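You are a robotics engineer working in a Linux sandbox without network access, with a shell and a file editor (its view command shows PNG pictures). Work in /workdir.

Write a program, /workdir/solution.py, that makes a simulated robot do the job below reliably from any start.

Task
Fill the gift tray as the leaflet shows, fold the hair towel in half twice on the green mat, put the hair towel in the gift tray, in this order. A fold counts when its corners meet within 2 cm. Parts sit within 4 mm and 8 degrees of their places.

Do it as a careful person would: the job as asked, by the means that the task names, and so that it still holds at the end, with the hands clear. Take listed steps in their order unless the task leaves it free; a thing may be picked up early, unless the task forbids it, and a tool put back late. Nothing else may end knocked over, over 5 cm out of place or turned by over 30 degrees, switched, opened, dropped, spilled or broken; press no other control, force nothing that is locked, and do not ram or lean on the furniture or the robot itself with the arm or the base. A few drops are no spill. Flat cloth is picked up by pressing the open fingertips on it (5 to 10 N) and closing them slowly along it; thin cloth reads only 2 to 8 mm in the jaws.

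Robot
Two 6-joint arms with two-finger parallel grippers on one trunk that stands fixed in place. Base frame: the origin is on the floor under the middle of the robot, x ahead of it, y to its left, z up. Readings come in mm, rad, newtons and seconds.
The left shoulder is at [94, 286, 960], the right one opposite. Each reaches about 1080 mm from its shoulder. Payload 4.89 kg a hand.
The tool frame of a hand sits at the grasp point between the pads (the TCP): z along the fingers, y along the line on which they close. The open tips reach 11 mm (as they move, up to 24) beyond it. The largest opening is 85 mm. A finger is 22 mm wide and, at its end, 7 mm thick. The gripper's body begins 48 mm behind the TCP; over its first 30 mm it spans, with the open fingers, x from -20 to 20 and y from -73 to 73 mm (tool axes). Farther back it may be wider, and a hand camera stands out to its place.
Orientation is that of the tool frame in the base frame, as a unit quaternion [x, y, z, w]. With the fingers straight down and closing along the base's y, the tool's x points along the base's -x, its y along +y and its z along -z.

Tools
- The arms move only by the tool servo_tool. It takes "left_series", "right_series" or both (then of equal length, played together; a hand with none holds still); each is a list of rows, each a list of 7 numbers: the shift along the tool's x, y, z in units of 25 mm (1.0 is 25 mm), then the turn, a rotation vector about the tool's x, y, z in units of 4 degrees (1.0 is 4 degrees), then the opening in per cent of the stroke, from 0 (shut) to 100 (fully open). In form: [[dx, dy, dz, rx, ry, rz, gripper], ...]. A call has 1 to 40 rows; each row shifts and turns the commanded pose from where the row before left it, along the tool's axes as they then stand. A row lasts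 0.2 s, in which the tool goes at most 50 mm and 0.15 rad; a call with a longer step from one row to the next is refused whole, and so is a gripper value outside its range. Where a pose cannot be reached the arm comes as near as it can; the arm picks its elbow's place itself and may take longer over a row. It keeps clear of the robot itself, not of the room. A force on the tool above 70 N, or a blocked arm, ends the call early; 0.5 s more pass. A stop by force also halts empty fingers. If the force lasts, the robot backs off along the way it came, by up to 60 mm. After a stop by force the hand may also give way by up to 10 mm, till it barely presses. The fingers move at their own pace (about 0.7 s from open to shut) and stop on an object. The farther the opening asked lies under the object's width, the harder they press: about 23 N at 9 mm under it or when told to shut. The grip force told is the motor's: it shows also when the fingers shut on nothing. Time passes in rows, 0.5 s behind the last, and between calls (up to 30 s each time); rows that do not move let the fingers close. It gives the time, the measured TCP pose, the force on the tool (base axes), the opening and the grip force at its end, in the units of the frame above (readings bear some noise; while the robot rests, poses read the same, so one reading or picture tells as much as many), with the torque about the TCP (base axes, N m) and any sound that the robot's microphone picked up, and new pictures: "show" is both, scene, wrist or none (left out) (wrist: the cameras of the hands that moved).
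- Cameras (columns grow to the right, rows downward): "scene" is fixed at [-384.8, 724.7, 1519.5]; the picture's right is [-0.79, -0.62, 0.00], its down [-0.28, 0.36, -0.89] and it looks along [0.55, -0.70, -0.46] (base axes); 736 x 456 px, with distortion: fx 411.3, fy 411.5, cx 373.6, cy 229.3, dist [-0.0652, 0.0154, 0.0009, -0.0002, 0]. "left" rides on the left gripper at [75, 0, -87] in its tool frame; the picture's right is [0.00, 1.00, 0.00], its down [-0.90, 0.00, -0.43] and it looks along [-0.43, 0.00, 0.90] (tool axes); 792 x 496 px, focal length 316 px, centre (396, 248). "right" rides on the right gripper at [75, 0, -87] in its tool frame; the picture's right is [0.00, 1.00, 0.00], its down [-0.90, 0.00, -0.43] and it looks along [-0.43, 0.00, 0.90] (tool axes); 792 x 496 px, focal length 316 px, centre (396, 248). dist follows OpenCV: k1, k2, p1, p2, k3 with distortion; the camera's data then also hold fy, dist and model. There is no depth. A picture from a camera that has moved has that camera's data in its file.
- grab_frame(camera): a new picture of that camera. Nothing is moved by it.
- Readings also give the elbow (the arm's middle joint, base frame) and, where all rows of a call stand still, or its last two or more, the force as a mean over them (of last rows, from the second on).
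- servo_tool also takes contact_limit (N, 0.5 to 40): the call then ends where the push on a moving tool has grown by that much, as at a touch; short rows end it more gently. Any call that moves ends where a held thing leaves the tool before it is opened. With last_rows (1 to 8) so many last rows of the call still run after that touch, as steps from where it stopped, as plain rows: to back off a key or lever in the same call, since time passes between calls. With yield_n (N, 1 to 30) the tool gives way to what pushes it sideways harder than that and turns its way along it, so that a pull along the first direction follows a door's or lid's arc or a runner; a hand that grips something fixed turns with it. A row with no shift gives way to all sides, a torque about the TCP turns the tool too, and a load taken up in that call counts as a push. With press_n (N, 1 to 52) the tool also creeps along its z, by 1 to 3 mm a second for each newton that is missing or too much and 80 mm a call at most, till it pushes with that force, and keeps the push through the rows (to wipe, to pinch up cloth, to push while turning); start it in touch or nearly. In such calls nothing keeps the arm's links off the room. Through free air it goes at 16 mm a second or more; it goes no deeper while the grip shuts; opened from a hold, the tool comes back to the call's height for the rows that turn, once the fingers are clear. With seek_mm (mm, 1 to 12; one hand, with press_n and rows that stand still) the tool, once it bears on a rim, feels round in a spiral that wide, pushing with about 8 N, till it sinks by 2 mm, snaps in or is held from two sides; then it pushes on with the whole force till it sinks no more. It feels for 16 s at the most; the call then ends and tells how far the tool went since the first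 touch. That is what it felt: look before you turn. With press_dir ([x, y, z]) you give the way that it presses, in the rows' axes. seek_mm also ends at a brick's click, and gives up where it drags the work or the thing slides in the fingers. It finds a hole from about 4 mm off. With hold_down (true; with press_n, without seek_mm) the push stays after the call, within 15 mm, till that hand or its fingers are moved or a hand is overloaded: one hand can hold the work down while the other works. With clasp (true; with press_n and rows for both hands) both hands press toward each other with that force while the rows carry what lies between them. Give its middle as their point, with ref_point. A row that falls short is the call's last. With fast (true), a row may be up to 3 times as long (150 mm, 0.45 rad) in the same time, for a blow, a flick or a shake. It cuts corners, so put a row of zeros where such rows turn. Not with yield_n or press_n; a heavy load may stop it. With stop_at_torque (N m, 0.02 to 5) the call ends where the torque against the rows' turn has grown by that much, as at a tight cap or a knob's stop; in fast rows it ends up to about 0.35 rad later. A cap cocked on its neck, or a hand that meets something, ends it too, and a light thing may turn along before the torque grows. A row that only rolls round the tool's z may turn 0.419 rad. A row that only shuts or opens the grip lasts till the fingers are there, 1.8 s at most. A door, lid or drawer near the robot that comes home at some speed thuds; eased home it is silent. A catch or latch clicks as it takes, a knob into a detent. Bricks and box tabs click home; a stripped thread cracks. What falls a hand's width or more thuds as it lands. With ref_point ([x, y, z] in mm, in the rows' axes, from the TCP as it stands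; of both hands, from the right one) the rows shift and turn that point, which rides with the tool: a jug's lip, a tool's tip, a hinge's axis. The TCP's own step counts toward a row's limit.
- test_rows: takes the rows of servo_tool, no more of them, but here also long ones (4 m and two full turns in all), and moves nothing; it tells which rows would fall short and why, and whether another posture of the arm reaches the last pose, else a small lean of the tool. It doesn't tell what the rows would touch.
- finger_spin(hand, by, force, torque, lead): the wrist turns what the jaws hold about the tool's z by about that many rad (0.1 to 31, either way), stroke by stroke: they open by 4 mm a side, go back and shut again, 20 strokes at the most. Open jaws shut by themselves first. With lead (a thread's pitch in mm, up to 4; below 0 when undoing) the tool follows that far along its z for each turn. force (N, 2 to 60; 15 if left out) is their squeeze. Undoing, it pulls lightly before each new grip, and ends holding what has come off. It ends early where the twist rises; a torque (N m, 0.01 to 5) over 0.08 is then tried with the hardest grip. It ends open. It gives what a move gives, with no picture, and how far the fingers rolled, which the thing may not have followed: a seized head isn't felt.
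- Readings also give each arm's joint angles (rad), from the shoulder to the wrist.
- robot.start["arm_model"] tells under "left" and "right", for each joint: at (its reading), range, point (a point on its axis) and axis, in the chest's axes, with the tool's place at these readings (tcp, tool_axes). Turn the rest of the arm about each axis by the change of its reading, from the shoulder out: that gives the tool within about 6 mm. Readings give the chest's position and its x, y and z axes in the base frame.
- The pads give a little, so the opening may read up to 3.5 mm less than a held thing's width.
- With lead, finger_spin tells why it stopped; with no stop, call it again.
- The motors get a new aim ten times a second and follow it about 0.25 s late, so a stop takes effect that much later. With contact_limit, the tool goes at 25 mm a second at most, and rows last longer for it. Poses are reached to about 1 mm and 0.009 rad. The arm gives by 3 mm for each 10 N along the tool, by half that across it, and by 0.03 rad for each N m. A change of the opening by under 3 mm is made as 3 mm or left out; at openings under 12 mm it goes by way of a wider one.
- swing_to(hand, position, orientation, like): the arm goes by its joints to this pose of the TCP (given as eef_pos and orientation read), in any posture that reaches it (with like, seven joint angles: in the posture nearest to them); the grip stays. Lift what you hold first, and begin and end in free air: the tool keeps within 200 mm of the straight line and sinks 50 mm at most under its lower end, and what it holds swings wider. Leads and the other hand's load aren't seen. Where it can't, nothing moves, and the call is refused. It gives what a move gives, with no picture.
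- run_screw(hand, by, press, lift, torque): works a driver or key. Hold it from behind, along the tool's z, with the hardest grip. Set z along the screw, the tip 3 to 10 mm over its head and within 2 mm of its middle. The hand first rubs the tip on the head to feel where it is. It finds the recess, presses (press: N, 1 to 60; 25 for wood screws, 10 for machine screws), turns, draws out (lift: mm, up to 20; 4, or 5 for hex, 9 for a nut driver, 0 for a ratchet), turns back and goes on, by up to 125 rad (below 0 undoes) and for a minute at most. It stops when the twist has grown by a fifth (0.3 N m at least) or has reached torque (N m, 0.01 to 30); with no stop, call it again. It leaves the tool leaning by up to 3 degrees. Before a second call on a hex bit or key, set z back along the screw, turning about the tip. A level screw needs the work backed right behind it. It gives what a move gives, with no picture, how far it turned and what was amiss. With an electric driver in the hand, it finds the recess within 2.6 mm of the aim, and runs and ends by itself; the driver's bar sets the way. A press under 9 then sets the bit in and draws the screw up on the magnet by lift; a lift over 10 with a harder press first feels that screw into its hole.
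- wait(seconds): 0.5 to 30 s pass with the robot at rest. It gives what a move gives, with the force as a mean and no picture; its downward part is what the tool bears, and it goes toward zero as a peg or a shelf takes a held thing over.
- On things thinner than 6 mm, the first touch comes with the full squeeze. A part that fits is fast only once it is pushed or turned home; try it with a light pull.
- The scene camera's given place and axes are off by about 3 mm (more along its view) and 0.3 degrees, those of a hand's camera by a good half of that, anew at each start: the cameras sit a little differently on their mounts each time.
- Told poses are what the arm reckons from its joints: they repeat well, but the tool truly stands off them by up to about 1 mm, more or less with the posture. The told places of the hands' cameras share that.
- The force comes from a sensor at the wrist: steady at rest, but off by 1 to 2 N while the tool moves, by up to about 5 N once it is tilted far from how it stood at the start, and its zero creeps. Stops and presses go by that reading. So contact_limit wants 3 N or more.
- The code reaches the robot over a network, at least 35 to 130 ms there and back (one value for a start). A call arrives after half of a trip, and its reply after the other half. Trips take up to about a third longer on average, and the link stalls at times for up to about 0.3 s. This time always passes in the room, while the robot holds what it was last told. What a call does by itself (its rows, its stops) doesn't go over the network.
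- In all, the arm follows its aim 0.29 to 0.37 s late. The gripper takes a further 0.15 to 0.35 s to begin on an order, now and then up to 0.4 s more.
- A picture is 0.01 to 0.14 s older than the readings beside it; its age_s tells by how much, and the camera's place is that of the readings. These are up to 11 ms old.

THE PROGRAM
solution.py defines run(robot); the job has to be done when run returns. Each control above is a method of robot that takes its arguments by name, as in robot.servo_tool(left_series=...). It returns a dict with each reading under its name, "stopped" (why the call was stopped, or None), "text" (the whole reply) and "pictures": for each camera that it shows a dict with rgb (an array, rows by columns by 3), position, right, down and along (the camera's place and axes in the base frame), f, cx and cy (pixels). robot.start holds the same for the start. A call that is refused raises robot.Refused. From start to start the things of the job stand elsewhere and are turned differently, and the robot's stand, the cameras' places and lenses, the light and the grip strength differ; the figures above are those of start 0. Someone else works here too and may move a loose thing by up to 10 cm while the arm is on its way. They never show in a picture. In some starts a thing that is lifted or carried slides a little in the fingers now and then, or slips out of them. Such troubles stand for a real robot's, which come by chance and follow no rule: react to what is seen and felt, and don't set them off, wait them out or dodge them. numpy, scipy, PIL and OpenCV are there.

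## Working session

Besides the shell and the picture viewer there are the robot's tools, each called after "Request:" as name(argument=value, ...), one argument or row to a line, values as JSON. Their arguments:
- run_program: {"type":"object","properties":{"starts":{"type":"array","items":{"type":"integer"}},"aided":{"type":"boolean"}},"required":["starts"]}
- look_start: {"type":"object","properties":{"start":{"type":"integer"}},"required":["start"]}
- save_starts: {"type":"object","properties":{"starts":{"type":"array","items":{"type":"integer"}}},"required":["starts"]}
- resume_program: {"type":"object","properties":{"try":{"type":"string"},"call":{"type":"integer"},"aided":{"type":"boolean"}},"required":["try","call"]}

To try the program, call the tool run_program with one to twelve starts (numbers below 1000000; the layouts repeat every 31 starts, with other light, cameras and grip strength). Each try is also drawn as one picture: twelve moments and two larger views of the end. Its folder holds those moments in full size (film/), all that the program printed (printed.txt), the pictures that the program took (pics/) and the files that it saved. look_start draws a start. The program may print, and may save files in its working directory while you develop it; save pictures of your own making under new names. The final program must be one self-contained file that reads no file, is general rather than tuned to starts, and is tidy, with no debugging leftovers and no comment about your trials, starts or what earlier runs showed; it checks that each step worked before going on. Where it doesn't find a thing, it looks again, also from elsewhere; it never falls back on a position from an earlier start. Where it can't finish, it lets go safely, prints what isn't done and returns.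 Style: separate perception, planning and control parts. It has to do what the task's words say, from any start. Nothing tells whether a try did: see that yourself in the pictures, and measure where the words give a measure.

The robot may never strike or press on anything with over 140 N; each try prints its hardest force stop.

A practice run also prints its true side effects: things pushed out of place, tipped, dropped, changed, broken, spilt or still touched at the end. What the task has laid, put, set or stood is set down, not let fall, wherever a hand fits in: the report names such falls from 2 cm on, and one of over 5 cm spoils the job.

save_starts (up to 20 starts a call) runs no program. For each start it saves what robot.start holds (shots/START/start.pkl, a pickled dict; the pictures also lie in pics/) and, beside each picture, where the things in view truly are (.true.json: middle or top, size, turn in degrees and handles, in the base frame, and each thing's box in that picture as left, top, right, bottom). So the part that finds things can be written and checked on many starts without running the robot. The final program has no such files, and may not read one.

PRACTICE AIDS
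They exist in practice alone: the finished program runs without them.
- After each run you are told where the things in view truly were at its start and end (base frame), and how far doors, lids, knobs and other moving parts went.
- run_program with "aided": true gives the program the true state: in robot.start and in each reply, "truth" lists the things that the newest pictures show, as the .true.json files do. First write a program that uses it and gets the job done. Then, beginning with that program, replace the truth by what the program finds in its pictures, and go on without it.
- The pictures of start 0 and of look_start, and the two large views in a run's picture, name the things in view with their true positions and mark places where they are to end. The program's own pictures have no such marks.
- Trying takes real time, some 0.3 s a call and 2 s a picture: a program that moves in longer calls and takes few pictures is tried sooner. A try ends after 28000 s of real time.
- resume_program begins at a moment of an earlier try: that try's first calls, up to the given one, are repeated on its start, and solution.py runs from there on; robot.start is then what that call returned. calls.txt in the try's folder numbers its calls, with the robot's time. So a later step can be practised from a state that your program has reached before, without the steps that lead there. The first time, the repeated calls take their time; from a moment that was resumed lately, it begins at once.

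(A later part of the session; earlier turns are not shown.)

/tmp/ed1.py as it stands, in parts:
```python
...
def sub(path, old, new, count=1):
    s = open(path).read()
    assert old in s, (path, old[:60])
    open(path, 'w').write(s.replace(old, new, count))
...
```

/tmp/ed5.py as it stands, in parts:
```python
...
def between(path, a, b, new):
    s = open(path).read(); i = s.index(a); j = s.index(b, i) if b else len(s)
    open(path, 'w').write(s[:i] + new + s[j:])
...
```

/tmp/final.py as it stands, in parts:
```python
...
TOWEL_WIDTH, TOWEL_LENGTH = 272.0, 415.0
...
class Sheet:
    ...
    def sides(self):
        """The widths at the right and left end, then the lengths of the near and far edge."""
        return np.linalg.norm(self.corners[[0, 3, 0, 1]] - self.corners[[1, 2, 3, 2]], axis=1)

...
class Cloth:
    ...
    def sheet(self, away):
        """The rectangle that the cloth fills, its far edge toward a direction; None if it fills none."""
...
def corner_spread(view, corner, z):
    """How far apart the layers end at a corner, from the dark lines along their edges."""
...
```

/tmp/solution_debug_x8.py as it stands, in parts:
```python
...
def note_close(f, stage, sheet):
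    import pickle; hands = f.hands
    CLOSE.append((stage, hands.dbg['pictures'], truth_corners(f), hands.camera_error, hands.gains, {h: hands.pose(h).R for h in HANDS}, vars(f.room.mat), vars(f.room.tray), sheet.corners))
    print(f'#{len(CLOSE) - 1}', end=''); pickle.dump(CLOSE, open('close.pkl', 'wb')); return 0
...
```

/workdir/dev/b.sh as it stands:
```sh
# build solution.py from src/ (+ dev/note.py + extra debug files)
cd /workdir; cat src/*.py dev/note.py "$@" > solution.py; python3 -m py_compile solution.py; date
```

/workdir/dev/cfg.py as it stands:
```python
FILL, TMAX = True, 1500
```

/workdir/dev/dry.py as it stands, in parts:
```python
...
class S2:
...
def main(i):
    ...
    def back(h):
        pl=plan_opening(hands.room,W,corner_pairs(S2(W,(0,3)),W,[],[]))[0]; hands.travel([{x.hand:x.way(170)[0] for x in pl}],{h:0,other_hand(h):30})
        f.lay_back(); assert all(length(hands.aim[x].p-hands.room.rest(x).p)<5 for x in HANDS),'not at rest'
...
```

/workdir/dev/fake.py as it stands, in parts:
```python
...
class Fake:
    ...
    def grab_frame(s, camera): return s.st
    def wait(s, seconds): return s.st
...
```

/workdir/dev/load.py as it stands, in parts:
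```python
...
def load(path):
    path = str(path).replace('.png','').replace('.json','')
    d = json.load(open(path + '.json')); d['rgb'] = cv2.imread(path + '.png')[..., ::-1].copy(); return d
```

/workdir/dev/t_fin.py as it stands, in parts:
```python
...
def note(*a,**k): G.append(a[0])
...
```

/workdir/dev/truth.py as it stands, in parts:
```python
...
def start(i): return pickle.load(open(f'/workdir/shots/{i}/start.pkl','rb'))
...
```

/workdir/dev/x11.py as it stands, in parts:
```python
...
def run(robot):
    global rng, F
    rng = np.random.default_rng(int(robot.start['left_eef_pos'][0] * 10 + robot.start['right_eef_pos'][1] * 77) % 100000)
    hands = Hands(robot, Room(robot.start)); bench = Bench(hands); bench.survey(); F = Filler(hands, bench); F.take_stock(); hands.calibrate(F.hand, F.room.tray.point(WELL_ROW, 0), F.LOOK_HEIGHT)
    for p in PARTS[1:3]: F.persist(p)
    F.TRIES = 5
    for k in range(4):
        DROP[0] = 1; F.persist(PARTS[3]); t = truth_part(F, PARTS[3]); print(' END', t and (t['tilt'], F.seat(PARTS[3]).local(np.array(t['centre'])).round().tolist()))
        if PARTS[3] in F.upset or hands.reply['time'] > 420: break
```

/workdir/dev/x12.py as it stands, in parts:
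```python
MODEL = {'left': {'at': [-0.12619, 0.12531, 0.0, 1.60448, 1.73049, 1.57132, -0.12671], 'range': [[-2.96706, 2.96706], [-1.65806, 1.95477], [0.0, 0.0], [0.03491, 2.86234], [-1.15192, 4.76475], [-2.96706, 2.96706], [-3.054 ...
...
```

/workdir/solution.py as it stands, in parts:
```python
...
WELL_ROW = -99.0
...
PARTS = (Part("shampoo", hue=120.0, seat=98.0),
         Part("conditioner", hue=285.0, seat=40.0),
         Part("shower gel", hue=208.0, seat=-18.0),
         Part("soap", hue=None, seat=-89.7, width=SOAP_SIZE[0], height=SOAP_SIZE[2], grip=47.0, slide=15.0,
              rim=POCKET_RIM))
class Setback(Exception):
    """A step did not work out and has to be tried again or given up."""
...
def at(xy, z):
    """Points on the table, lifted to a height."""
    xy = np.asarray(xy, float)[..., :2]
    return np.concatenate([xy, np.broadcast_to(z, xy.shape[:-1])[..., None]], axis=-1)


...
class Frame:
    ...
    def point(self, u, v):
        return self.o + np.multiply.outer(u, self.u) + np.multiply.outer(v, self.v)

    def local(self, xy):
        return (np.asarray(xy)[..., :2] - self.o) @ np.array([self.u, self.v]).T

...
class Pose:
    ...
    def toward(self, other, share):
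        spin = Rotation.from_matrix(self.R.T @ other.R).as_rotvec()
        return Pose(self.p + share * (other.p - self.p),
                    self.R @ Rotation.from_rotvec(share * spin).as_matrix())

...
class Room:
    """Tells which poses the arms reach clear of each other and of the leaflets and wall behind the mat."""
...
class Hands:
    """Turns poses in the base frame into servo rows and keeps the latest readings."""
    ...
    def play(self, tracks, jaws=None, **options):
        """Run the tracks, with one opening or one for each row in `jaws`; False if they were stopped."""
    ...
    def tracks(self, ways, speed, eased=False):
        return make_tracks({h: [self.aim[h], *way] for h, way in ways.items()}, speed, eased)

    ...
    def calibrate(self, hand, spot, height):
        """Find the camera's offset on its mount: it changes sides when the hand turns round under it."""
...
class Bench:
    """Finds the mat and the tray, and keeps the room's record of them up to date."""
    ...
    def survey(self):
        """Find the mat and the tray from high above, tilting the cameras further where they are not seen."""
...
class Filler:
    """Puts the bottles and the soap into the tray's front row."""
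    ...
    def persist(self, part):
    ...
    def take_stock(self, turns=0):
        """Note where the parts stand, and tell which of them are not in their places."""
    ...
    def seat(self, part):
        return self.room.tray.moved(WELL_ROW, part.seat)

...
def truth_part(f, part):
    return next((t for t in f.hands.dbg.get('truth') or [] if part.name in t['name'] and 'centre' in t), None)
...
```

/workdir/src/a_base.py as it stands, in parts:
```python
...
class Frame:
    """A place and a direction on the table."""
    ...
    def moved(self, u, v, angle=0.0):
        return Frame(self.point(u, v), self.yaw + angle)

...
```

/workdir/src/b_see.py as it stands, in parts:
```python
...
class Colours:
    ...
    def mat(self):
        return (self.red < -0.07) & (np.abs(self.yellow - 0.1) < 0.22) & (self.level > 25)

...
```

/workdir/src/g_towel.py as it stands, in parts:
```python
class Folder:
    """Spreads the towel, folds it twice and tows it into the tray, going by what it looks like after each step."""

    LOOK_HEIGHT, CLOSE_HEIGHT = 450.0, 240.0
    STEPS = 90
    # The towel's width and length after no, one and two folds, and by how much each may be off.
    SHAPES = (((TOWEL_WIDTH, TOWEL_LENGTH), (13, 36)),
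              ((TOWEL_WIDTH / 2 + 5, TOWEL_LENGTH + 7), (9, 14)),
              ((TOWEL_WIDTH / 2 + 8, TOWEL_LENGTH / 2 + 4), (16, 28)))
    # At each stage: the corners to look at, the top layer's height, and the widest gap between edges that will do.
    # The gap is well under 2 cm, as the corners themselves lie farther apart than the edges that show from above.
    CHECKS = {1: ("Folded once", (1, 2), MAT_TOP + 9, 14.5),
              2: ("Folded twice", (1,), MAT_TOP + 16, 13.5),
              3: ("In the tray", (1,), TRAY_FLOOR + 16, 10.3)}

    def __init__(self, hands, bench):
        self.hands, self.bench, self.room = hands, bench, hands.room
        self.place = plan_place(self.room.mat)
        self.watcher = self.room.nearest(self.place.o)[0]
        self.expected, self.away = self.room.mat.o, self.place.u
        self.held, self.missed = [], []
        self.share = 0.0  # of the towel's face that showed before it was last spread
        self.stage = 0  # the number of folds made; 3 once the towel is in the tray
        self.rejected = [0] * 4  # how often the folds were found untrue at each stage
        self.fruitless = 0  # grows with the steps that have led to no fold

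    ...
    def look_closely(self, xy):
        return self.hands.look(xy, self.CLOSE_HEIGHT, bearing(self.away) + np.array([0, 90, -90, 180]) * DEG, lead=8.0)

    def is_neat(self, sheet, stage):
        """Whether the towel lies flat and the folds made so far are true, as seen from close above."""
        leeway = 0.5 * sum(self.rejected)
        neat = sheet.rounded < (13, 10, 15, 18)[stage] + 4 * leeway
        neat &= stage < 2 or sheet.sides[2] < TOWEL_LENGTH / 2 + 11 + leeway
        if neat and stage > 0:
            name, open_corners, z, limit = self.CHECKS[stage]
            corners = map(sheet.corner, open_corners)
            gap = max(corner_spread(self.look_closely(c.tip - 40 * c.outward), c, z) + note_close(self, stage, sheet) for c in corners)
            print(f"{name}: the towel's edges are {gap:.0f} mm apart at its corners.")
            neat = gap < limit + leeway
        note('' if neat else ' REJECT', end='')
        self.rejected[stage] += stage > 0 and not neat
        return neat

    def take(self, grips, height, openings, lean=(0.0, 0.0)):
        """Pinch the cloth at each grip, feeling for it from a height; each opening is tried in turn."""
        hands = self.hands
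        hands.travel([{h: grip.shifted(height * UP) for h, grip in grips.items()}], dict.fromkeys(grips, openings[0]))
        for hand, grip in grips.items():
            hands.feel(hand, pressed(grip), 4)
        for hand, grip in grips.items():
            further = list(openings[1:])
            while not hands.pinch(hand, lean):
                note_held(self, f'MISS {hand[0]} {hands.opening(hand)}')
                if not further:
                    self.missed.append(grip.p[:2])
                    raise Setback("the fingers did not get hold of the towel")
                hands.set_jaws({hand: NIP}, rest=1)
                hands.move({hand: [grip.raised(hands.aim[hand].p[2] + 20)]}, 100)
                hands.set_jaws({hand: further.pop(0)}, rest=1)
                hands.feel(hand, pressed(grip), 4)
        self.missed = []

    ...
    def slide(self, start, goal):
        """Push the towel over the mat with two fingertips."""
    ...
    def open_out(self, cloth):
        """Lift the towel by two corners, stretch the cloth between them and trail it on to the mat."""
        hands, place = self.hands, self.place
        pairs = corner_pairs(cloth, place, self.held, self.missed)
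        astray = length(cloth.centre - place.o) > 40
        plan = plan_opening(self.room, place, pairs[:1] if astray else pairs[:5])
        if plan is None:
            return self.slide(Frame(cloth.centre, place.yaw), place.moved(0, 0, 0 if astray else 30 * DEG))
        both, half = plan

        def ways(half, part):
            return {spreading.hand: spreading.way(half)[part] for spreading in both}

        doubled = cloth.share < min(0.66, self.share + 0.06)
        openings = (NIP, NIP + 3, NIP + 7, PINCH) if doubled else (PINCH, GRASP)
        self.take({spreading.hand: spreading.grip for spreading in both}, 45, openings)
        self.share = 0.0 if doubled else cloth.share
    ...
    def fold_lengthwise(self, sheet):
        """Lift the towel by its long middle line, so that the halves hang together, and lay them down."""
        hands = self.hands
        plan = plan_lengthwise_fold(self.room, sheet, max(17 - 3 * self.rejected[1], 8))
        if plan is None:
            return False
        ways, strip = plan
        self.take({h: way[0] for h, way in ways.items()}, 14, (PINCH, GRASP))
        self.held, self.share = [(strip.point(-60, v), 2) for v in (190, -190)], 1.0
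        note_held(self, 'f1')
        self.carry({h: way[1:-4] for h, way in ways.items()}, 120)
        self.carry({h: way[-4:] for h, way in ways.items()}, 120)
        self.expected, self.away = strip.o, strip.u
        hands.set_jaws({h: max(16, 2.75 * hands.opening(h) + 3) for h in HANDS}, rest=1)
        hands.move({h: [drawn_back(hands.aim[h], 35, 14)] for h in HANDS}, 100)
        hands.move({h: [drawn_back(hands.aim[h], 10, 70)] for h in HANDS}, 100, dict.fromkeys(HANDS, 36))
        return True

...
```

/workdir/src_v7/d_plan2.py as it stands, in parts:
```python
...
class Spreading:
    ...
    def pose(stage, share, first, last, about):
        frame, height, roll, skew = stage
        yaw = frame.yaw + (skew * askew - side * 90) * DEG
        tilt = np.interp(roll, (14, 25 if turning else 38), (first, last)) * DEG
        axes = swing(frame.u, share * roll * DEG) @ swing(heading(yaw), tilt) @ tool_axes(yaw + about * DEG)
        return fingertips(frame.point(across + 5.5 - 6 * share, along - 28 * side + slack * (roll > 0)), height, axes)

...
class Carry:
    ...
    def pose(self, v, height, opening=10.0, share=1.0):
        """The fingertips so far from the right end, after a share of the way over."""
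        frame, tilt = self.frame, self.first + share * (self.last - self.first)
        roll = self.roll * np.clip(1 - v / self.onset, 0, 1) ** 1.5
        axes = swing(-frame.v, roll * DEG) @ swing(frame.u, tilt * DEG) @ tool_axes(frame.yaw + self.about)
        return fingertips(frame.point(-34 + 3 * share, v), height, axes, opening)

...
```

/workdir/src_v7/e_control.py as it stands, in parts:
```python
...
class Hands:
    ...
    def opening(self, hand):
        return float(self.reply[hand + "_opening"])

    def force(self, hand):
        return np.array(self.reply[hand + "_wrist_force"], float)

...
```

```bash
cd /workdir && cat > /tmp/e2.py <<'E'
exec(open('/tmp/ed5.py').read().split("P='src/b_see")[0])
P='src/g_towel.py'
sub(P,'STEPS = 90','STEPS = 180')
sub(P,'MAT_TOP + 16, 13.5),','MAT_TOP + 16, 12.3),')
sub(P,'TRAY_FLOOR + 16, 10.3)}','TRAY_FLOOR + 16, 12.8)}')
sub(P,"""        self.rejected = [0] * 4  # how often the folds were found untrue at each stage
""","""        self.rejected = 0  # how often folds were found untrue
        self.askew = 19.0  # degrees by which the pinch for the first fold is turned
""")
between(P,'''    def is_neat(self''','''    def take(self''','''    def is_neat(self, sheet, stage):
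        """Whether the towel lies flat and the folds made so far are true.

        The bottom corner is hidden once there are two folds; the longer the open edge, the farther in it lies.
        """
        leeway = 0.5 * self.rejected
        neat = sheet.rounded < (13, 10, 15, 18)[stage] + 4 * leeway
        neat &= stage < 2 or sheet.sides[2] < TOWEL_LENGTH / 2 + 11 + leeway
        if neat and stage > 0:
            hidden = max(sheet.sides[3] - TOWEL_LENGTH / 2 - 13.5, 0) / 2 if stage > 1 else 0.0
            neat = self.measure_gap(sheet, stage) + hidden < self.CHECKS[stage][-1] + leeway
        note('' if neat else ' REJECT', end='')
        self.rejected += stage > 0 and not neat
        return neat

    def measure_gap(self, sheet, stage):
        """How far apart the edges lie at the open corners, as seen from close above.

        The first fold should leave its halves shifted by half of what the second one shifts them back.
        """
        name, open_corners, z, _ = self.CHECKS[stage]
        corners = map(sheet.corner, open_corners)
        gap = max(corner_spread(self.look_closely(c.tip - 40 * c.outward), c, z) + note_close(self, stage, sheet) for c in corners)
        print(f"{name}: the towel's edges are {gap:.0f} mm apart at its corners.")
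        if stage == 1:
            self.askew = np.clip(self.askew + np.clip(self.SHIFT - gap, -4, 4), 8, 24)
        return gap

''')
sub(P,"max(17 - 3 * self.rejected[1], 8))","self.askew)")
sub(P,"    STEPS = 180\n","    STEPS = 180\n    SHIFT = 9.5\n")
sub(P,"""        if plan is None:
            return self.slide(""","""        if plan is None:
            self.fruitless += 0 if astray else 4
            return self.slide(""")
E
python3 /tmp/e2.py && cat dev/final.py && bash dev/b.sh dev/cfg.py dev/x2.py && timeout 500 python3 dev/dry.py 0 3 17 20 2>&1 | tail -5 | cut -c1-300; grep -n "rejected\|askew" dev/dry.py dev/fake.py
```

```text
"""src/*.py without the debugging -> solution.py"""
import glob,re,ast,sys
s=''.join(open(f).read() for f in sorted(glob.glob('/workdir/src/*.py')))
s=s.replace(' + note_close(self, stage, sheet)','').replace('grab(self, hand)','self.robot.grab_frame(camera=hand)')
s=''.join(l for l in s.splitlines(True) if not re.match(r'\s*(note\w*[(\[]|self\.dbg)',l))
assert not re.search(r'\bnote|dbg|truth',s.replace('"""Note where','')), re.findall(r'.*(?:\bnote|dbg|truth).*',s)
s=s.rstrip()+'\n'; ast.parse(s)
open(sys.argv[1] if sys.argv[1:] else '/workdir/solution.py','w').write(s)
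print(len(s.splitlines()),'lines; long:',[k+1 for k,l in enumerate(s.splitlines()) if len(l)>120])
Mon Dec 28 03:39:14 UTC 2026
0 [ 775. -155.] 0 [18.  0.] o-10,32/14,20 nip o+114,20/0,20 o-10,32/0,20 o+114,20/0,20 F1[28.-26.]43.9 f2 [r,0,0,0,0,130] pulled40 towl0,0,35,1.1 spine l fetch fetchl[-13,-180]0s fetch fetchr[0,190]0s 6s
3 [855. 175.] 90 [16. 62.] o+10,20/0,20 nip o-114,20/0,44 o-114,20/0,44 o+114,20/14,20 F1[97.31.]112.7 f2 [l,0,0,22,0,130] pulled44 towr16,0,35,0 spine r fetch fetchl[0,-190]0s fetch fetchl[-7,-188]0s 15s
17 [855.  75.] 90 [16. 62.] slide l [-146.   22.] 0 o+10,20/0,20 nip o-114,32/0,32 o-126,32/0,32 o+126,20/14,20 F1[81.31.]135.9 f2 [l,0,0,28,0,130] pulled46 towr0,0,35,1.1 spine r fetch fetchl[0,-190]0s fetch fetchl[0,-190]0s 18s
20 [ 799. -269.] 45 [32. -0.] o-126,44/14,44 nip o+10,20/26,20 o-10,20/0,44 o+10,20/26,20 F1[-8.-0.]58.1 f2 [r,0,0,12,0,130] pulled42 towl0,0,35,1.1 spine l fetch fetchr[0,-190]0s fetch fetchr[-6,194]0s 12s
```

```bash
cd /workdir && cat dev/dry.py | tail -40; cat dev/x6.py; sed -i 's/for k in range(4):/for k in range(3):/; s/> 420: break/> 300: break/' dev/x11.py; bash dev/b.sh dev/cfg.py dev/x11.py
```

```text
    T=things(i); m=T.get('green mat') or dict(top=[855,175],yaw=0); M=Frame(np.array(m['top'][:2],float),m['yaw']*DEG+np.pi/2)
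    r=Fake(i); hands=Hands(r,Room(r.start)); b=Bench(hands); hands.room.mat=M; hands.room.tray=M.moved(55,390); hands.room.filled=True; t=time.time(); WHY.clear()
    f=Folder(hands,b); W=f.place; log.clear()
    full=(*M.o,M.yaw) not in done; done.add((*M.o,M.yaw))
    def see(xy): hands.look(xy,450,[bearing(f.away)],[f.watcher],slants=(10,17,24,32,40),lead=10)
    heap=np.array(T['hair towel']['own_corners'])[1:,:2]; St={}
    _slide=f.slide
    def slide(a,b): _slide(a,b); St['to']=b; St['by']=b.o-a.o
    f.slide=slide
    def again(fn,arg,nxt):
        St.clear(); fn(arg)
        if St: see(f.expected); arg=nxt(St.copy()); St.clear(); fn(arg); assert not St,'slid twice'
        return arg
    def cl(F,size):
        c=Cloth.__new__(Cloth); k=F.corners(size); c.outline=np.vstack([np.linspace(k[i],k[(i+1)%4],100,endpoint=False) for i in range(4)]); c.hidden=np.zeros(400,bool); c.centre=F.o; return c
    def fetch(F,size):
        t=time.time(); f.fetch(cl(F,size)); h=min(HANDS,key=lambda h:hands.aim[h].p[2]); log.append(f'fetch{h[0]}{W.local(hands.aim[h].p).round().astype(int).tolist()}{time.time()-t:.0f}s')
    def close(F,size,stage):
        for k in ((1,2) if stage==1 else (1,)):
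            c=Sheet(F.corners(size)).corner(k); f.look_closely(c.tip-40*c.outward)
        f.look_closely(F.o)
    def folds():
        assert f.fold_lengthwise(Sheet(W.corners((272,415)))),'no f1'; F=Frame(f.expected,bearing(f.away)); see(F.o); close(F,(140,420),1)
        WHY.clear(); assert f.fold_crosswise(Sheet(F.corners((140,420)))),'no f2'; see(f.expected); close(F.moved(0,-102),(140,215),2); St['P']=F.moved(0,-102)
        WHY.clear(); assert f.stow(Sheet(F.moved(0,-102).corners((140,215)))),'no stow'
        B=hands.room.tray.moved(BAY,0); hands.look(B.o,450,[bearing(f.away),0.],HANDS,slants=(10,17,24,32,40),lead=10); close(B,(140,215),3); fetch(B,(140,215)); fetch(St['P'],(140,215))
    def back(h):
        pl=plan_opening(hands.room,W,corner_pairs(S2(W,(0,3)),W,[],[]))[0]; hands.travel([{x.hand:x.way(170)[0] for x in pl}],{h:0,other_hand(h):30})
        f.lay_back(); assert all(length(hands.aim[x].p-hands.room.rest(x).p)<5 for x in HANDS),'not at rest'
    steps=[lambda:see(M.o),lambda:again(f.open_out,C(heap),lambda s:C(heap+s['by']))]
    if full: steps=steps+[lambda:see(W.o),lambda:f.open_out(C(np.array([W.point(130,205),W.point(130,-205),W.point(-110,90),W.point(-110,-90)]))),lambda:see(W.o),
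        lambda:f.open_out(S2(W,(0,3))),lambda:f.open_out(S2(W,(1,2))),folds,lambda:back('left'),lambda:back('right')]
    bad=False
    for k,s in enumerate(steps):
        WHY.clear()
        try: s()
        except (Setback,AssertionError,TypeError) as e: log.append(f'\n   <<{k} {str(e)[:14]}: {[w for w in WHY if '[480' not in w][:1]} .. {WHY[-1:]}>>'); bad=True
    if full or bad: print(i,M.o,round(M.yaw/DEG),M.local(W.o).round(),' '.join(x for x in log if x and x[:4] not in('open','half','f1') and x[0]!='L').replace("'",'').replace(', ',','),f'{time.time()-t:.0f}s',flush=True)
if __name__=='__main__':
    for i in map(int,sys.argv[1:]) if sys.argv[1:] else range(31): main(i)
DROP = {}
def note_carry(f, part, way, stops):
    hands, h = f.hands, f.hand
    if not way: print(' HIGH', end='')
    if DROP.pop(part, 0):
        tr = hands.tracks({h: stops}, 120)[h]; u = np.array([hands.room.tray.local(p.p)[0] for p in tr]); k = max(3, min(len(tr), np.argmax(u > rng.uniform(-150, -105)) + 3)); tr = tr[:k]
        hands.play({h: tr}, {h: [hands.jaws[h]] * (len(tr) - 3) + [60] * 3}); print('\nDROP', part.name, end=' '); raise Setback('x')
def run(robot):
    global rng
    rng = np.random.default_rng(int(robot.start['left_eef_pos'][0] * 10 + robot.start['right_eef_pos'][1] * 77) % 100000)
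    DROP.update({PARTS[k]: 1 for k in rng.choice(4, 3, replace=False)})
    hands = Hands(robot, Room(robot.start)); bench = Bench(hands); bench.survey()
    print('MISSING', [p.name for p in Filler(hands, bench).fill()])
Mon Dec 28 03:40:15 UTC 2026
```

```bash
cd /workdir && cat > dev/x13.py <<'E'
DROP = [None]
def note_carry(f, part, way, stops):
    hands, h = f.hands, f.hand
    if part is DROP[0]:
        DROP[0] = None
        o = hands.room.tray.point(rng.uniform(-125, -80), part.seat + rng.uniform(-20, 20))
        tr = hands.tracks({h: [stops[0], Pose(at(o, stops[0].p[2] - rng.uniform(0, 15)), stops[0].toward(stops[-1], rng.uniform(.5, 1)).R)]}, 120)[h]; tr = tr + tr[-1:] * 2
        hands.play({h: tr}, {h: [hands.jaws[h]] * (len(tr) - 5) + [48] * 5}); print('\nDROP', part.name[:4], end=' '); raise Setback('x')
def run(robot):
    global rng
    rng = np.random.default_rng(int(robot.start['left_eef_pos'][0] * 10 + robot.start['right_eef_pos'][1] * 77) % 100000)
    hands = Hands(robot, Room(robot.start)); bench = Bench(hands); bench.survey(); F = Filler(hands, bench); F.take_stock(); hands.calibrate(F.hand, F.room.tray.point(WELL_ROW, 0), F.LOOK_HEIGHT)
    F.TRIES = 6
    for part in (PARTS[2], PARTS[3], PARTS[3]):
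        DROP[0] = part; F.persist(part); t = truth_part(F, part); print(' END', round(hands.reply['time']), t and (t['tilt'], F.seat(part).local(np.array(t['centre'])).round().tolist()))
        if hands.reply['time'] > 260: break
E
bash dev/b.sh dev/cfg.py dev/x13.py
cat > /tmp/dry24.py <<'E'
import sys; sys.argv=sys.argv[:1]
s=open('dev/dry.py').read().replace("solution.py","/tmp/sol_dbg.py").split("if __name__")[0].replace("W=f.place;","W=f.place; f.askew=24;")
exec(s)
for i in range(31): main(i)
E
cp solution.py /tmp/sol_dbg.py; (nohup python3 /tmp/dry24.py > /tmp/dry24.txt 2>&1 &)
```

```text
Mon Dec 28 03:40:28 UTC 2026
```

Request:
run_program(
  starts=[1110,1111,1112,1113],
  aided=true,
)

```text
start 1110: the program ran to its end; ended at 398 s after 203 calls; force stops 0; side effects: none; picture: runs/067_start1110/film.png
truly, at the start (base frame, mm): mini shampoo middle [641.0, 507.0, 782.0], turned -40.0 degrees; mini conditioner middle [641.0, 434.0, 782.0], turned -93.0 degrees; mini shower gel middle [651.0, 379.0, 782.0], turned -33.0 degrees; wrapped soap middle [636.0, 291.0, 760.0], turned -66.0 degrees; hair towel middle [775.0, -118.0, 765.0], its own corners [[764.0, -132.0, 745.0], [882.0, -218.0, 748.0], [867.0, -56.0, 745.0], [660.0, 16.0, 745.0]], 32% lying open; green mat top [775.0, -5.0, 742.0], turned -90.0 degrees; gift tray top [864.0, 385.0, 745.0], turned 180.0 degrees
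truly, at the end (base frame, mm): mini shampoo middle [641.0, 507.0, 782.0], turned -40.0 degrees; mini conditioner middle [641.0, 434.0, 782.0], turned -93.0 degrees; mini shower gel middle [633.0, 342.0, 756.0], turned -60.0 degrees; wrapped soap middle [726.0, 282.0, 780.0], turned -62.0 degrees; hair towel middle [775.0, -118.0, 765.0], its own corners [[764.0, -132.0, 745.0], [882.0, -218.0, 748.0], [867.0, -56.0, 745.0], [660.0, 16.0, 745.0]], 32% lying open; green mat top [775.0, -5.0, 742.0], turned -90.0 degrees; gift tray top [864.0, 385.0, 745.0], turned 180.0 degrees; red mailer left inner wall middle [733.0, -411.0, 741.0], turned to -0.0 degrees (shut 90.0, open 0.0); red mailer left wall top middle [733.0, -440.0, 741.0], turned to -0.0 degrees (shut 90.0, open 0.0); red mailer left outer wall middle [733.0, -470.0, 741.0], turned to -0.0 degrees (shut 90.0, open 0.0); red mailer left back ear middle [809.0, -478.0, 741.0], turned to 0.0 degrees (shut 90.0, open 0.0); red mailer left front ear middle [656.0, -478.0, 741.0], turned to -0.0 degrees (shut 90.0, open 0.0); red mailer left lid wing middle [888.0, -489.0, 741.0], turned to 0.0 degrees (shut 90.0, open 0.0)
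truly, parts that move: red mailer left front ear turns from 90 (shut) to 0 (open) degrees: -0 at the start, -0 to -0 on the way, -0 at the end; red mailer front wall turns from 90 (shut) to 0 (open) degrees: 0 at the start, 0 to 0 on the way, 0 at the end; red mailer left outer wall turns from 90 (shut) to 0 (open) degrees: -0 at the start, -0 to -0 on the way, -0 at the end; red mailer left wall top turns from 90 (shut) to 0 (open) degrees: -0 at the start, -0 to -0 on the way, -0 at the end; red mailer left inner wall turns from 90 (shut) to 0 (open) degrees: -0 at the start, -0 to -0 on the way, -0 at the end; red mailer right front ear turns from 90 (shut) to 0 (open) degrees: -0 at the start, -0 to -0 on the way, -0 at the end; red mailer left back ear turns from 90 (shut) to 0 (open) degrees: 0 at the start, 0 to 0 on the way, 0 at the end; red mailer left lid wing turns from 90 (shut) to 0 (open) degrees: 0 at the start, 0 to 0 on the way, 0 at the end
 STOCK sham 9
DROP show Trying again: x
 90 [-198.0, -42.0] near 25 ([-1, -1, 0], 87)
 [l lean 54>33 free 25]Trying again: the shower gel is not in the jaws
 90 [-198.0, -41.0] near 25 ([0, 0, 0], 90)
 [l lean 54>36 free 25]Trying again: the shower gel is not in the jaws
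 90 [-198.0, -41.0] near 26 ([-1, -1, 0], 89)
 90 [-198.0, -41.0] near 47 ([-1, -1, 1], 85)
 90 [-198.0, -41.0] near 51 ([0, 1, 1], 92)
 90 [-198.0, -41.0] near 67 ([0, 1, 3], 88)
 END 160 (90, [-99.0, -23.0])

DROP soap Trying again: x
 52 [-105.0, -103.0] near 6 ([1, -1, -2], 50)
 [l lean 33>26 free 21]Trying again: the soap is not in the jaws
 48 [-105.0, -102.0] near 6 ([1, -1, -2], 50)
 [l lean 31>27 free 23]Trying again: the soap is not in the jaws
 46 [-105.0, -101.0] near 7 ([1, -1, -1], 44)
 END 398 (46, [-6.0, -12.0])

start 1111: the program ran to its end; ended at 250 s after 139 calls; force stops 0; side effects: none; picture: runs/067_start1111/film.png
truly, at the start (base frame, mm): mini shampoo middle [706.0, 497.0, 782.0], turned 98.0 degrees; mini conditioner middle [673.0, 441.0, 782.0], turned 179.0 degrees; mini shower gel middle [709.0, 376.0, 782.0], turned 44.0 degrees; wrapped soap middle [687.0, 274.0, 760.0], turned -74.0 degrees; hair towel middle [846.0, -87.0, 764.0], its own corners [[841.0, -95.0, 745.0], [960.0, -169.0, 746.0], [936.0, 8.0, 745.0], [718.0, 41.0, 747.0]], 33% lying open; green mat top [825.0, -5.0, 742.0], turned -90.0 degrees; gift tray top [914.0, 385.0, 745.0], turned 180.0 degrees
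truly, at the end (base frame, mm): mini shampoo middle [706.0, 497.0, 782.0], turned 98.0 degrees; mini conditioner middle [673.0, 441.0, 782.0], turned 179.0 degrees; mini shower gel middle [781.0, 365.0, 787.0], turned 43.0 degrees; wrapped soap middle [783.0, 292.0, 765.0], turned -180.0 degrees; hair towel middle [846.0, -87.0, 764.0], its own corners [[841.0, -95.0, 745.0], [960.0, -169.0, 746.0], [936.0, 8.0, 745.0], [718.0, 41.0, 747.0]], 33% lying open; green mat top [825.0, -5.0, 742.0], turned -90.0 degrees; gift tray top [914.0, 384.0, 745.0], turned -180.0 degrees; gift tray middle [880.0, 384.0, 757.0], turned -180.0 degrees; red mailer left front ear middle [706.0, -478.0, 741.0], turned to -0.0 degrees (shut 90.0, open 0.0); gift leaflet middle [1136.0, 9.0, 873.0], turned -89.0 degrees; red mailer front wall middle [705.0, -585.0, 741.0], turned to 0.0 degrees (shut 90.0, open 0.0)
truly, parts that move: red mailer left front ear turns from 90 (shut) to 0 (open) degrees: -0 at the start, -0 to -0 on the way, -0 at the end; red mailer front wall turns from 90 (shut) to 0 (open) degrees: 0 at the start, 0 to 0 on the way, 0 at the end

DROP show Trying again: x
 0 [-164.0, -11.0] near 0 ([0, 0, 0], 0)
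 show [-2.1, -0.2] END 72 (0, [-0.0, 1.0])

DROP soap Trying again: x
 46 [-103.0, -101.0] near 7 ([0, 0, -2], 45)
 [l lean 36>9 free 15] 0 [39.0, 4.0] near 1 ([-1, 0, -1], 0)
 soap [-0.2, -3.2] END 187 (0, [0.0, -1.0])

DROP soap Trying again: x
 0 [-99.0, -89.0] near 5 ([-1, -1, -1], 0)
 soap [0.2, -0.8] END 250 (0, [0.0, 1.0])

start 1112: the program ran to its end; ended at 308 s after 180 calls; force stops 0; side effects: none; picture: runs/067_start1112/film.png
truly, at the start (base frame, mm): mini shampoo middle [649.0, 377.0, 782.0], turned -126.0 degrees; mini conditioner middle [650.0, 318.0, 782.0], turned 177.0 degrees; mini shower gel middle [635.0, 217.0, 782.0], turned -80.0 degrees; wrapped soap middle [632.0, 141.0, 760.0], turned -168.0 degrees; hair towel middle [780.0, -262.0, 764.0], its own corners [[773.0, -268.0, 746.0], [893.0, -351.0, 746.0], [853.0, -134.0, 745.0], [658.0, -138.0, 745.0]], 34% lying open; green mat top [775.0, -155.0, 742.0], turned -90.0 degrees; gift tray top [864.0, 235.0, 745.0], turned 180.0 degrees
truly, at the end (base frame, mm): mini shower gel middle [737.0, 218.0, 787.0], turned -79.0 degrees; wrapped soap middle [737.0, 146.0, 765.0], turned 179.0 degrees; hair towel middle [780.0, -262.0, 764.0], its own corners [[773.0, -268.0, 746.0], [893.0, -351.0, 746.0], [853.0, -134.0, 745.0], [658.0, -138.0, 745.0]], 34% lying open; green mat top [775.0, -155.0, 742.0], turned -90.0 degrees; gift tray top [869.0, 236.0, 745.0], turned 180.0 degrees; gift tray middle [835.0, 236.0, 757.0], turned 180.0 degrees; gift leaflet middle [1124.0, 49.0, 873.0], turned -84.0 degrees; red mailer left front ear middle [656.0, -628.0, 741.0], turned to -0.0 degrees (shut 90.0, open 0.0); red mailer left inner wall middle [733.0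, -561.0, 741.0], turned to -0.0 degrees (shut 90.0, open 0.0); red mailer left wall top middle [733.0, -590.0, 741.0], turned to -0.0 degrees (shut 90.0, open 0.0)
truly, parts that move: red mailer left front ear turns from 90 (shut) to 0 (open) degrees: -0 at the start, -0 to -0 on the way, -0 at the end; red mailer left inner wall turns from 90 (shut) to 0 (open) degrees: -0 at the start, -0 to -0 on the way, -0 at the end; red mailer left wall top turns from 90 (shut) to 0 (open) degrees: -0 at the start, -0 to -0 on the way, -0 at the end

DROP show Trying again: x
 81 [-89.0, -18.0] near 32 ([-1, -1, 0], 85)
 [l lean 42>43 free 37] 0 [33.0, 0.0] near 1 ([-1, -1, 0], 0)
 show [-0.5, -0.5] END 107 (0, [0.0, -0.0])
Trying again: the soap is not in the jaws
 0 [-164.0, -43.0] near 4 ([0, 0, -1], 0)
Trying again: the fingers met something above the soap
 0 [-165.0, -43.0] near 4 ([0, 0, -1], 0)
Trying again: the fingers met something above the soap
 0 [-169.0, -45.0] near 4 ([0, 0, -2], 0)

DROP soap Trying again: x
 90 [-178.0, -67.0] near 2 ([-1, -1, -1], 90)
 [l lean 54>36 free 22] NOWAY persist:1571>stand_up:1756>retrieve:1771>feel:1410 11 l[875, 244, 756] cam
Trying again: the arms cannot take that way
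 STOCK soap None 0 [36.0, 1.0] near 6 ([-1, -1, -1], 0)
 soap [-0.9, -1.7] END 308 (0, [-0.0, -0.0])

start 1113: the program ran to its end; ended at 448 s after 205 calls; force stops 0; side effects: none; picture: runs/067_start1113/film.png
truly, at the start (base frame, mm): mini shampoo middle [688.0, 602.0, 782.0], turned -22.0 degrees; mini conditioner middle [694.0, 545.0, 782.0], turned -84.0 degrees; mini shower gel middle [698.0, 449.0, 782.0], turned -9.0 degrees; wrapped soap middle [680.0, 381.0, 760.0], turned -148.0 degrees; hair towel middle [825.0, -13.0, 765.0], its own corners [[812.0, -43.0, 745.0], [932.0, -116.0, 749.0], [907.0, 42.0, 745.0], [717.0, 118.0, 747.0]], 31% lying open; green mat top [825.0, 95.0, 742.0], turned -90.0 degrees; gift tray top [914.0, 485.0, 745.0], turned 180.0 degrees
truly, at the end (base frame, mm): mini shampoo middle [688.0, 602.0, 782.0], turned -22.0 degrees; mini conditioner middle [694.0, 545.0, 782.0], turned -84.0 degrees; mini shower gel middle [786.0, 469.0, 787.0], turned -11.0 degrees; wrapped soap middle [787.0, 398.0, 765.0], turned -180.0 degrees; hair towel middle [825.0, -13.0, 765.0], its own corners [[812.0, -43.0, 745.0], [932.0, -116.0, 749.0], [907.0, 42.0, 745.0], [717.0, 118.0, 747.0]], 31% lying open; green mat top [825.0, 95.0, 742.0], turned -90.0 degrees; gift tray top [917.0, 487.0, 745.0], turned -180.0 degrees; gift tray middle [883.0, 487.0, 757.0], turned -180.0 degrees; red mailer front wall middle [705.0, -485.0, 741.0], turned to 0.0 degrees (shut 90.0, open 0.0); red mailer left front ear middle [706.0, -378.0, 741.0], turned to -0.0 degrees (shut 90.0, open 0.0); red mailer right front ear middle [706.0, -593.0, 741.0], turned to -0.0 degrees (shut 90.0, open 0.0)
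truly, parts that move: red mailer front wall turns from 90 (shut) to 0 (open) degrees: 0 at the start, 0 to 0 on the way, 0 at the end; red mailer left front ear turns from 90 (shut) to 0 (open) degrees: -0 at the start, -0 to -0 on the way, -0 at the end; red mailer right front ear turns from 90 (shut) to 0 (open) degrees: -0 at the start, -0 to -0 on the way, -0 at the end

DROP show Trying again: x
 74 [-80.0, -19.0] near 31 ([2, 2, -1], 75)
 [l lean 30>45 free 43] 0 [29.0, -1.0] near 3 ([0, 2, 0], 0)
 show [2.5, 1.1] END 124 (0, [-0.0, -2.0])

DROP soap Trying again: x
 0 [-160.0, -104.0] near 3 ([1, 2, -3], 0)
Trying again: the soap stands too near the tray's wall
 0 [-161.0, -103.0] near 3 ([1, 2, -3], 0)
 [l lean 24>24 free 15] 0 [30.0, -2.0] near 3 ([1, 2, -2], 0)
 STOP persist:1572>put_in:1644>set_down:1690>move:1405 stopped in row 7 (left hand): the held thing left the tool; the comman {'l': ([890, 470, 840], [0.0, 1.0, -1.0]), 'r': ([480, -460, 1080], [-1.0, -1.0, -0.0])}
Trying again: stopped in row 7 (left hand): the held thing left the tool; the commanded pose is now the measured one
 STOCK soap None 0 [19.0, -7.0] near 4 ([2, 2, -3], 0)
 EARLY soap 18.8 [0. 1. 2.] [-2.3 -6.8]Trying again: the soap does not go into its place
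 STOCK soap 174 0 [19.0, -6.0] near 4 ([1, 2, -3], 0)
 [l lean 0>0 free 49] 0 [33.0, -2.0] near 4 ([1, 2, -2], 0)
 soap [2.2, 3.0] END 448 (0, [1.0, 0.0])
```

```bash
cd /workdir; cat /tmp/dry24.txt | cut -c1-170 | grep -c . ; grep -c "<<" /tmp/dry24.txt; awk '{printf "%s:%s:%s ", $1,$2,substr($4,1,1)}' runs/067_start1110/calls.txt | cut -c1-2300; echo; ls runs/067_start1110/film; python3 - <<'E'
import glob,json
F=[f for f in sorted(glob.glob('/workdir/runs/067_start1110/pics/*t.json')) if 'true' not in f]
print(' '.join(f"{f.split('/')[-1][:5]}:{round(json.load(open(f))['position'][2]-740)}" for f in F))
E
```

```text
13
0
1:1.3:s 2:1.3:g 3:1.4:g 4:5.8:s 5:5.9:g 6:10.3:s 7:10.4:g 8:15.7:s 9:15.7:g 10:16.6:s 11:16.6:g 12:17.9:s 13:17.9:g 14:19.2:s 15:19.3:g 16:20.2:s 17:22.4:s 18:25.1:s 19:27.3:s 20:29.1:s 21:30.2:s 22:33.2:s 23:33.3:g 24:35.8:s 25:35.8:g 26:37.4:s 27:37.5:g 28:39.0:s 29:39.0:g 30:40.6:s 31:40.6:g 32:48.0:s 33:52.5:s 34:53.3:s 35:55.8:s 36:57.8:s 37:59.4:s 38:63.9:s 39:64.0:g 40:66.5:s 41:66.5:g 42:68.1:s 43:68.2:g 44:69.8:s 45:69.8:g 46:71.3:s 47:71.3:g 48:78.8:s 49:83.2:s 50:84.1:s 51:86.7:s 52:88.6:s 53:90.2:s 54:94.9:s 55:95.0:g 56:98.0:s 57:98.1:g 58:99.7:s 59:99.7:g 60:101.5:s 61:101.5:g 62:103.0:s 63:103.0:g 64:108.5:s 65:108.5:g 66:111.8:s 67:111.8:g 68:113.5:s 69:113.6:g 70:115.3:s 71:115.3:g 72:116.8:s 73:116.8:g 74:121.9:s 75:122.0:g 76:124.6:s 77:124.6:g 78:126.1:s 79:126.1:g 80:127.7:s 81:127.8:g 82:135.5:s 83:135.5:g 84:144.4:s 85:146.4:s 86:146.5:g 87:152.1:s 88:152.2:g 89:153.8:s 90:153.8:g 91:155.4:s 92:155.5:g 93:160.3:s 94:160.4:g 95:163.7:s 96:163.8:g 97:165.0:s 98:165.0:g 99:167.9:s 100:168.0:g 101:168.9:s 102:171.2:s 103:173.6:s 104:176.5:s 105:178.4:s 106:179.7:s 107:183.4:s 108:183.4:g 109:186.3:s 110:186.4:g 111:188.3:s 112:188.3:g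 113:189.9:s 114:190.0:g 115:191.4:s 116:191.5:g 117:202.5:s 118:205.0:s 119:205.8:s 120:208.5:s 121:210.3:s 122:211.4:s 123:213.2:s 124:213.3:g 125:215.7:s 126:215.7:g 127:217.6:s 128:217.7:g 129:219.1:s 130:219.2:g 131:220.8:s 132:220.9:g 133:231.1:s 134:233.7:s 135:234.5:s 136:237.1:s 137:238.8:s 138:239.8:s 139:241.5:s 140:241.5:g 141:243.9:s 142:243.9:g 143:246.1:s 144:246.2:g 145:247.8:s 146:247.8:g 147:249.3:s 148:249.3:g 149:258.2:s 150:258.3:g 151:259.7:s 152:259.8:g 153:261.2:s 154:261.3:g 155:274.5:s 156:274.6:g 157:277.3:s 158:277.3:g 159:278.8:s 160:278.9:g 161:280.4:s 162:280.5:g 163:290.6:s 164:290.6:g 165:292.3:s 166:292.3:g 167:293.9:s 168:294.0:g 169:305.7:s 170:305.8:g 171:310.2:s 172:310.2:g 173:313.8:s 174:313.9:g 175:316.2:s 176:316.2:g 177:318.5:s 178:318.6:g 179:330.6:s 180:330.6:g 181:332.9:s 182:333.0:g 183:334.6:s 184:334.6:g 185:346.4:s 186:346.4:g 187:348.2:s 188:348.3:g 189:349.7:s 190:349.8:g 191:366.3:s 192:366.4:g 193:375.3:s 194:377.4:s 195:377.4:g 196:384.0:s 197:384.0:g 198:385.5:s 199:385.5:g 200:387.0:s 201:387.0:g 202:397.9:s 203:397.9:g 

00_0s.png
01_22s.png
02_53s.png
03_79s.png
04_98s.png
05_122s.png
06_160s.png
07_188s.png
08_231s.png
09_275s.png
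10_348s.png
11_398s.png
000_l:432 000_r:401 002_l:509 003_r:509 006_l:338 008_l:254 011_l:254 013_l:254 015_l:254 017_l:211 027_l:339 030_l:398 032_l:279 034_l:279 036_l:279 047_l:341 050_l:399 052_l:279 054_l:279 056_l:278 067_l:340 070_l:400 072_l:280 074_l:279 076_l:280 079_l:399 081_l:398 083_l:278 086_l:279 088_l:278 091_l:399 093_l:279 095_l:278 097_l:279 100_l:397 104_l:400 107_l:278 109_l:279 111_l:279 114_r:399 116_l:254 118_l:254 120_l:198 130_l:339 132_l:399 135_l:279 137_l:279 139_l:279 149_l:339 151_l:399 153_l:279 155_l:280 157_l:279 166_l:340 169_l:400 171_l:280 173_l:280 175_l:280 178_l:280 180_l:281 182_l:280 185_l:400 187_l:281 189_l:282 191_l:278 194_l:279 196_l:280 198_l:278 200_l:400 203_l:400 205_l:279 207_l:279 209_l:280 212_l:279 214_l:279 216_l:278 218_l:279 221_l:280 223_l:280 225_l:398 229_l:399 231_l:278 233_l:278 235_l:279 238_r:400
```

```bash
cd /workdir && python3 - <<'E'
s=open('dev/x12.py').read()
head=s.split("def note_carry")[0]
open('dev/x14.py','w').write(head+'''
def note_carry(f, part, way, stops): pass
_feel, _grip = Hands.feel, Filler.grip
def feel(s, hand, goal, limit, speed=25.):
    hit = _feel(s, hand, goal, limit, speed); print(f' feel {hit} {(s.pose(hand).p - goal.p).round()} F{s.force(hand).round()} T{np.round(s.reply[hand + "_wrist_torque"], 2)}', end=''); return hit
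def grip(f, hand, part, width):
    f.hands.robot.grab_frame(camera=hand); f.hands.robot.grab_frame(camera='scene')
    try: _grip(f, hand, part, width)
    finally: print(f' open {f.hands.opening(hand)}/{width}', end='')
Hands.feel, Filler.grip = feel, grip
def run(robot):
    st = {**robot.grab_frame(camera='left'), **robot.wait(seconds=0.5)}; st['arm_model'] = MODEL
    class R:
        start = st
        def __getattr__(s, k): return getattr(robot, k)
    hands = Hands(R(), Room(st)); bench = Bench(hands); hands.room.mat = Frame(np.array([775., -5]), 0.); hands.room.tray = hands.room.mat.moved(55, 390)
    F = Filler(hands, bench); part = PARTS[2] if st['time'] < 100 else PARTS[3]
    F.TRIES = TRIES; F.upset.add(part); F.persist(part); t = truth_part(F, part); print(' END', t and (t['tilt'], F.seat(part).local(np.array(t['centre'])).round().tolist()))
TRIES = 1
''')
E
bash dev/b.sh dev/cfg.py dev/x14.py
```

```text
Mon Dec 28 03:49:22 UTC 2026
```

Request:
resume_program(
  try="067_start1110",
  call=22,
  aided=true,
)

```text
start 1110: the program ran to its end; ended at 62 s after 20 calls; force stops 0; side effects: none; picture: runs/068_start1110/film.png
truly, at the start (base frame, mm): mini shampoo middle [641.0, 507.0, 782.0], turned -40.0 degrees; mini conditioner middle [641.0, 434.0, 782.0], turned -93.0 degrees; mini shower gel middle [651.0, 379.0, 782.0], turned -33.0 degrees; wrapped soap middle [636.0, 291.0, 760.0], turned -66.0 degrees; hair towel middle [775.0, -118.0, 765.0], its own corners [[764.0, -132.0, 745.0], [882.0, -218.0, 748.0], [867.0, -56.0, 745.0], [660.0, 16.0, 745.0]], 32% lying open; green mat top [775.0, -5.0, 742.0], turned -90.0 degrees; gift tray top [864.0, 385.0, 745.0], turned 180.0 degrees
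truly, at the end (base frame, mm): mini shampoo middle [641.0, 507.0, 782.0], turned -40.0 degrees; mini conditioner middle [641.0, 434.0, 782.0], turned -93.0 degrees; mini shower gel middle [633.0, 342.0, 756.0], turned -60.0 degrees; wrapped soap middle [635.0, 291.0, 760.0], turned -66.0 degrees; hair towel middle [775.0, -118.0, 765.0], its own corners [[764.0, -132.0, 745.0], [882.0, -218.0, 748.0], [867.0, -56.0, 745.0], [660.0, 16.0, 745.0]], 32% lying open; green mat top [775.0, -5.0, 742.0], turned -90.0 degrees; gift tray top [864.0, 385.0, 745.0], turned 180.0 degrees; gift tray middle [830.0, 385.0, 757.0], turned 180.0 degrees; red mailer left front ear middle [656.0, -478.0, 741.0], turned to -0.0 degrees (shut 90.0, open 0.0); red mailer front wall middle [655.0, -585.0, 741.0], turned to 0.0 degrees (shut 90.0, open 0.0); red mailer left inner wall middle [733.0, -411.0, 741.0], turned to -0.0 degrees (shut 90.0, open 0.0); red mailer middle [733.0, -585.0, 741.0], turned -90.0 degrees; red mailer right front ear middle [656.0, -693.0, 741.0], turned to -0.0 degrees (shut 90.0, open 0.0)
truly, parts that move: red mailer left front ear turns from 90 (shut) to 0 (open) degrees: -0 at the start, -0 to -0 on the way, -0 at the end; red mailer front wall turns from 90 (shut) to 0 (open) degrees: 0 at the start, 0 to 0 on the way, 0 at the end; red mailer left outer wall turns from 90 (shut) to 0 (open) degrees: -0 at the start, -0 to -0 on the way, -0 at the end; red mailer left wall top turns from 90 (shut) to 0 (open) degrees: -0 at the start, -0 to -0 on the way, -0 at the end; red mailer left inner wall turns from 90 (shut) to 0 (open) degrees: -0 at the start, -0 to -0 on the way, -0 at the end; red mailer right front ear turns from 90 (shut) to 0 (open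) degrees: -0 at the start, -0 to -0 on the way, -0 at the end
 STOCK sham 8 90 [-201.0, -39.0] near 28 ([3, -4, 0], 91)
 [l lean 48>43 free 35] feel True [ 2.  0. 33.] F[ 0. -0.  0.] T[0.07 0.03 0.02] open 19.6/32.0Trying again: the shower gel is not in the jaws
 END (90, [-102.0, -21.0])
```

Request:
resume_program(
  try="067_start1110",
  call=107,
  aided=true,
)

```text
start 1110: the program ran to its end; ended at 214 s after 20 calls; force stops 0; side effects: none; picture: runs/069_start1110/film.png
truly, at the start (base frame, mm): mini shampoo middle [641.0, 507.0, 782.0], turned -40.0 degrees; mini conditioner middle [641.0, 434.0, 782.0], turned -93.0 degrees; mini shower gel middle [651.0, 379.0, 782.0], turned -33.0 degrees; wrapped soap middle [636.0, 291.0, 760.0], turned -66.0 degrees; hair towel middle [775.0, -118.0, 765.0], its own corners [[764.0, -132.0, 745.0], [882.0, -218.0, 748.0], [867.0, -56.0, 745.0], [660.0, 16.0, 745.0]], 32% lying open; green mat top [775.0, -5.0, 742.0], turned -90.0 degrees; gift tray top [864.0, 385.0, 745.0], turned 180.0 degrees
truly, at the end (base frame, mm): mini shampoo middle [641.0, 507.0, 782.0], turned -40.0 degrees; mini conditioner middle [641.0, 434.0, 782.0], turned -93.0 degrees; mini shower gel middle [633.0, 342.0, 756.0], turned -60.0 degrees; wrapped soap middle [726.0, 281.0, 780.0], turned -62.0 degrees; hair towel middle [775.0, -118.0, 765.0], its own corners [[764.0, -132.0, 745.0], [882.0, -218.0, 748.0], [867.0, -56.0, 745.0], [660.0, 16.0, 745.0]], 32% lying open; green mat top [775.0, -5.0, 742.0], turned -90.0 degrees; gift tray top [864.0, 385.0, 745.0], turned 180.0 degrees; gift tray middle [830.0, 385.0, 757.0], turned 180.0 degrees; red mailer left front ear middle [656.0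, -478.0, 741.0], turned to -0.0 degrees (shut 90.0, open 0.0); gift leaflet middle [1094.0, 135.0, 873.0], turned -89.0 degrees; red mailer front wall middle [655.0, -585.0, 741.0], turned to 0.0 degrees (shut 90.0, open 0.0); red mailer left outer wall middle [733.0, -470.0, 741.0], turned to -0.0 degrees (shut 90.0, open 0.0); red mailer left inner wall middle [733.0, -411.0, 741.0], turned to -0.0 degrees (shut 90.0, open 0.0); red mailer middle [733.0, -585.0, 741.0], turned -90.0 degrees; red mailer right front ear middle [656.0, -693.0, 741.0], turned to -0.0 degrees (shut 90.0, open 0.0)
truly, parts that move: red mailer left front ear turns from 90 (shut) to 0 (open) degrees: -0 at the start, -0 to -0 on the way, -0 at the end; red mailer front wall turns from 90 (shut) to 0 (open) degrees: 0 at the start, 0 to 0 on the way, 0 at the end; red mailer left outer wall turns from 90 (shut) to 0 (open) degrees: -0 at the start, -0 to -0 on the way, -0 at the end; red mailer left inner wall turns from 90 (shut) to 0 (open) degrees: -0 at the start, -0 to -0 on the way, -0 at the end; red mailer right front ear turns from 90 (shut) to 0 (open) degrees: -0 at the start, -0 to -0 on the way, -0 at the end
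 STOCK sham 8 52 [-108.0, -101.0] near 10 ([4, -5, -1], 52)
 [l lean 34>28 free 22] feel True [ 0. -0. 50.] F[-2. -2.  1.] T[ 0.19 -0.27 -0.22] open 15.6/28.0Trying again: the soap is not in the jaws
 END (52, [-9.0, -11.0])
```

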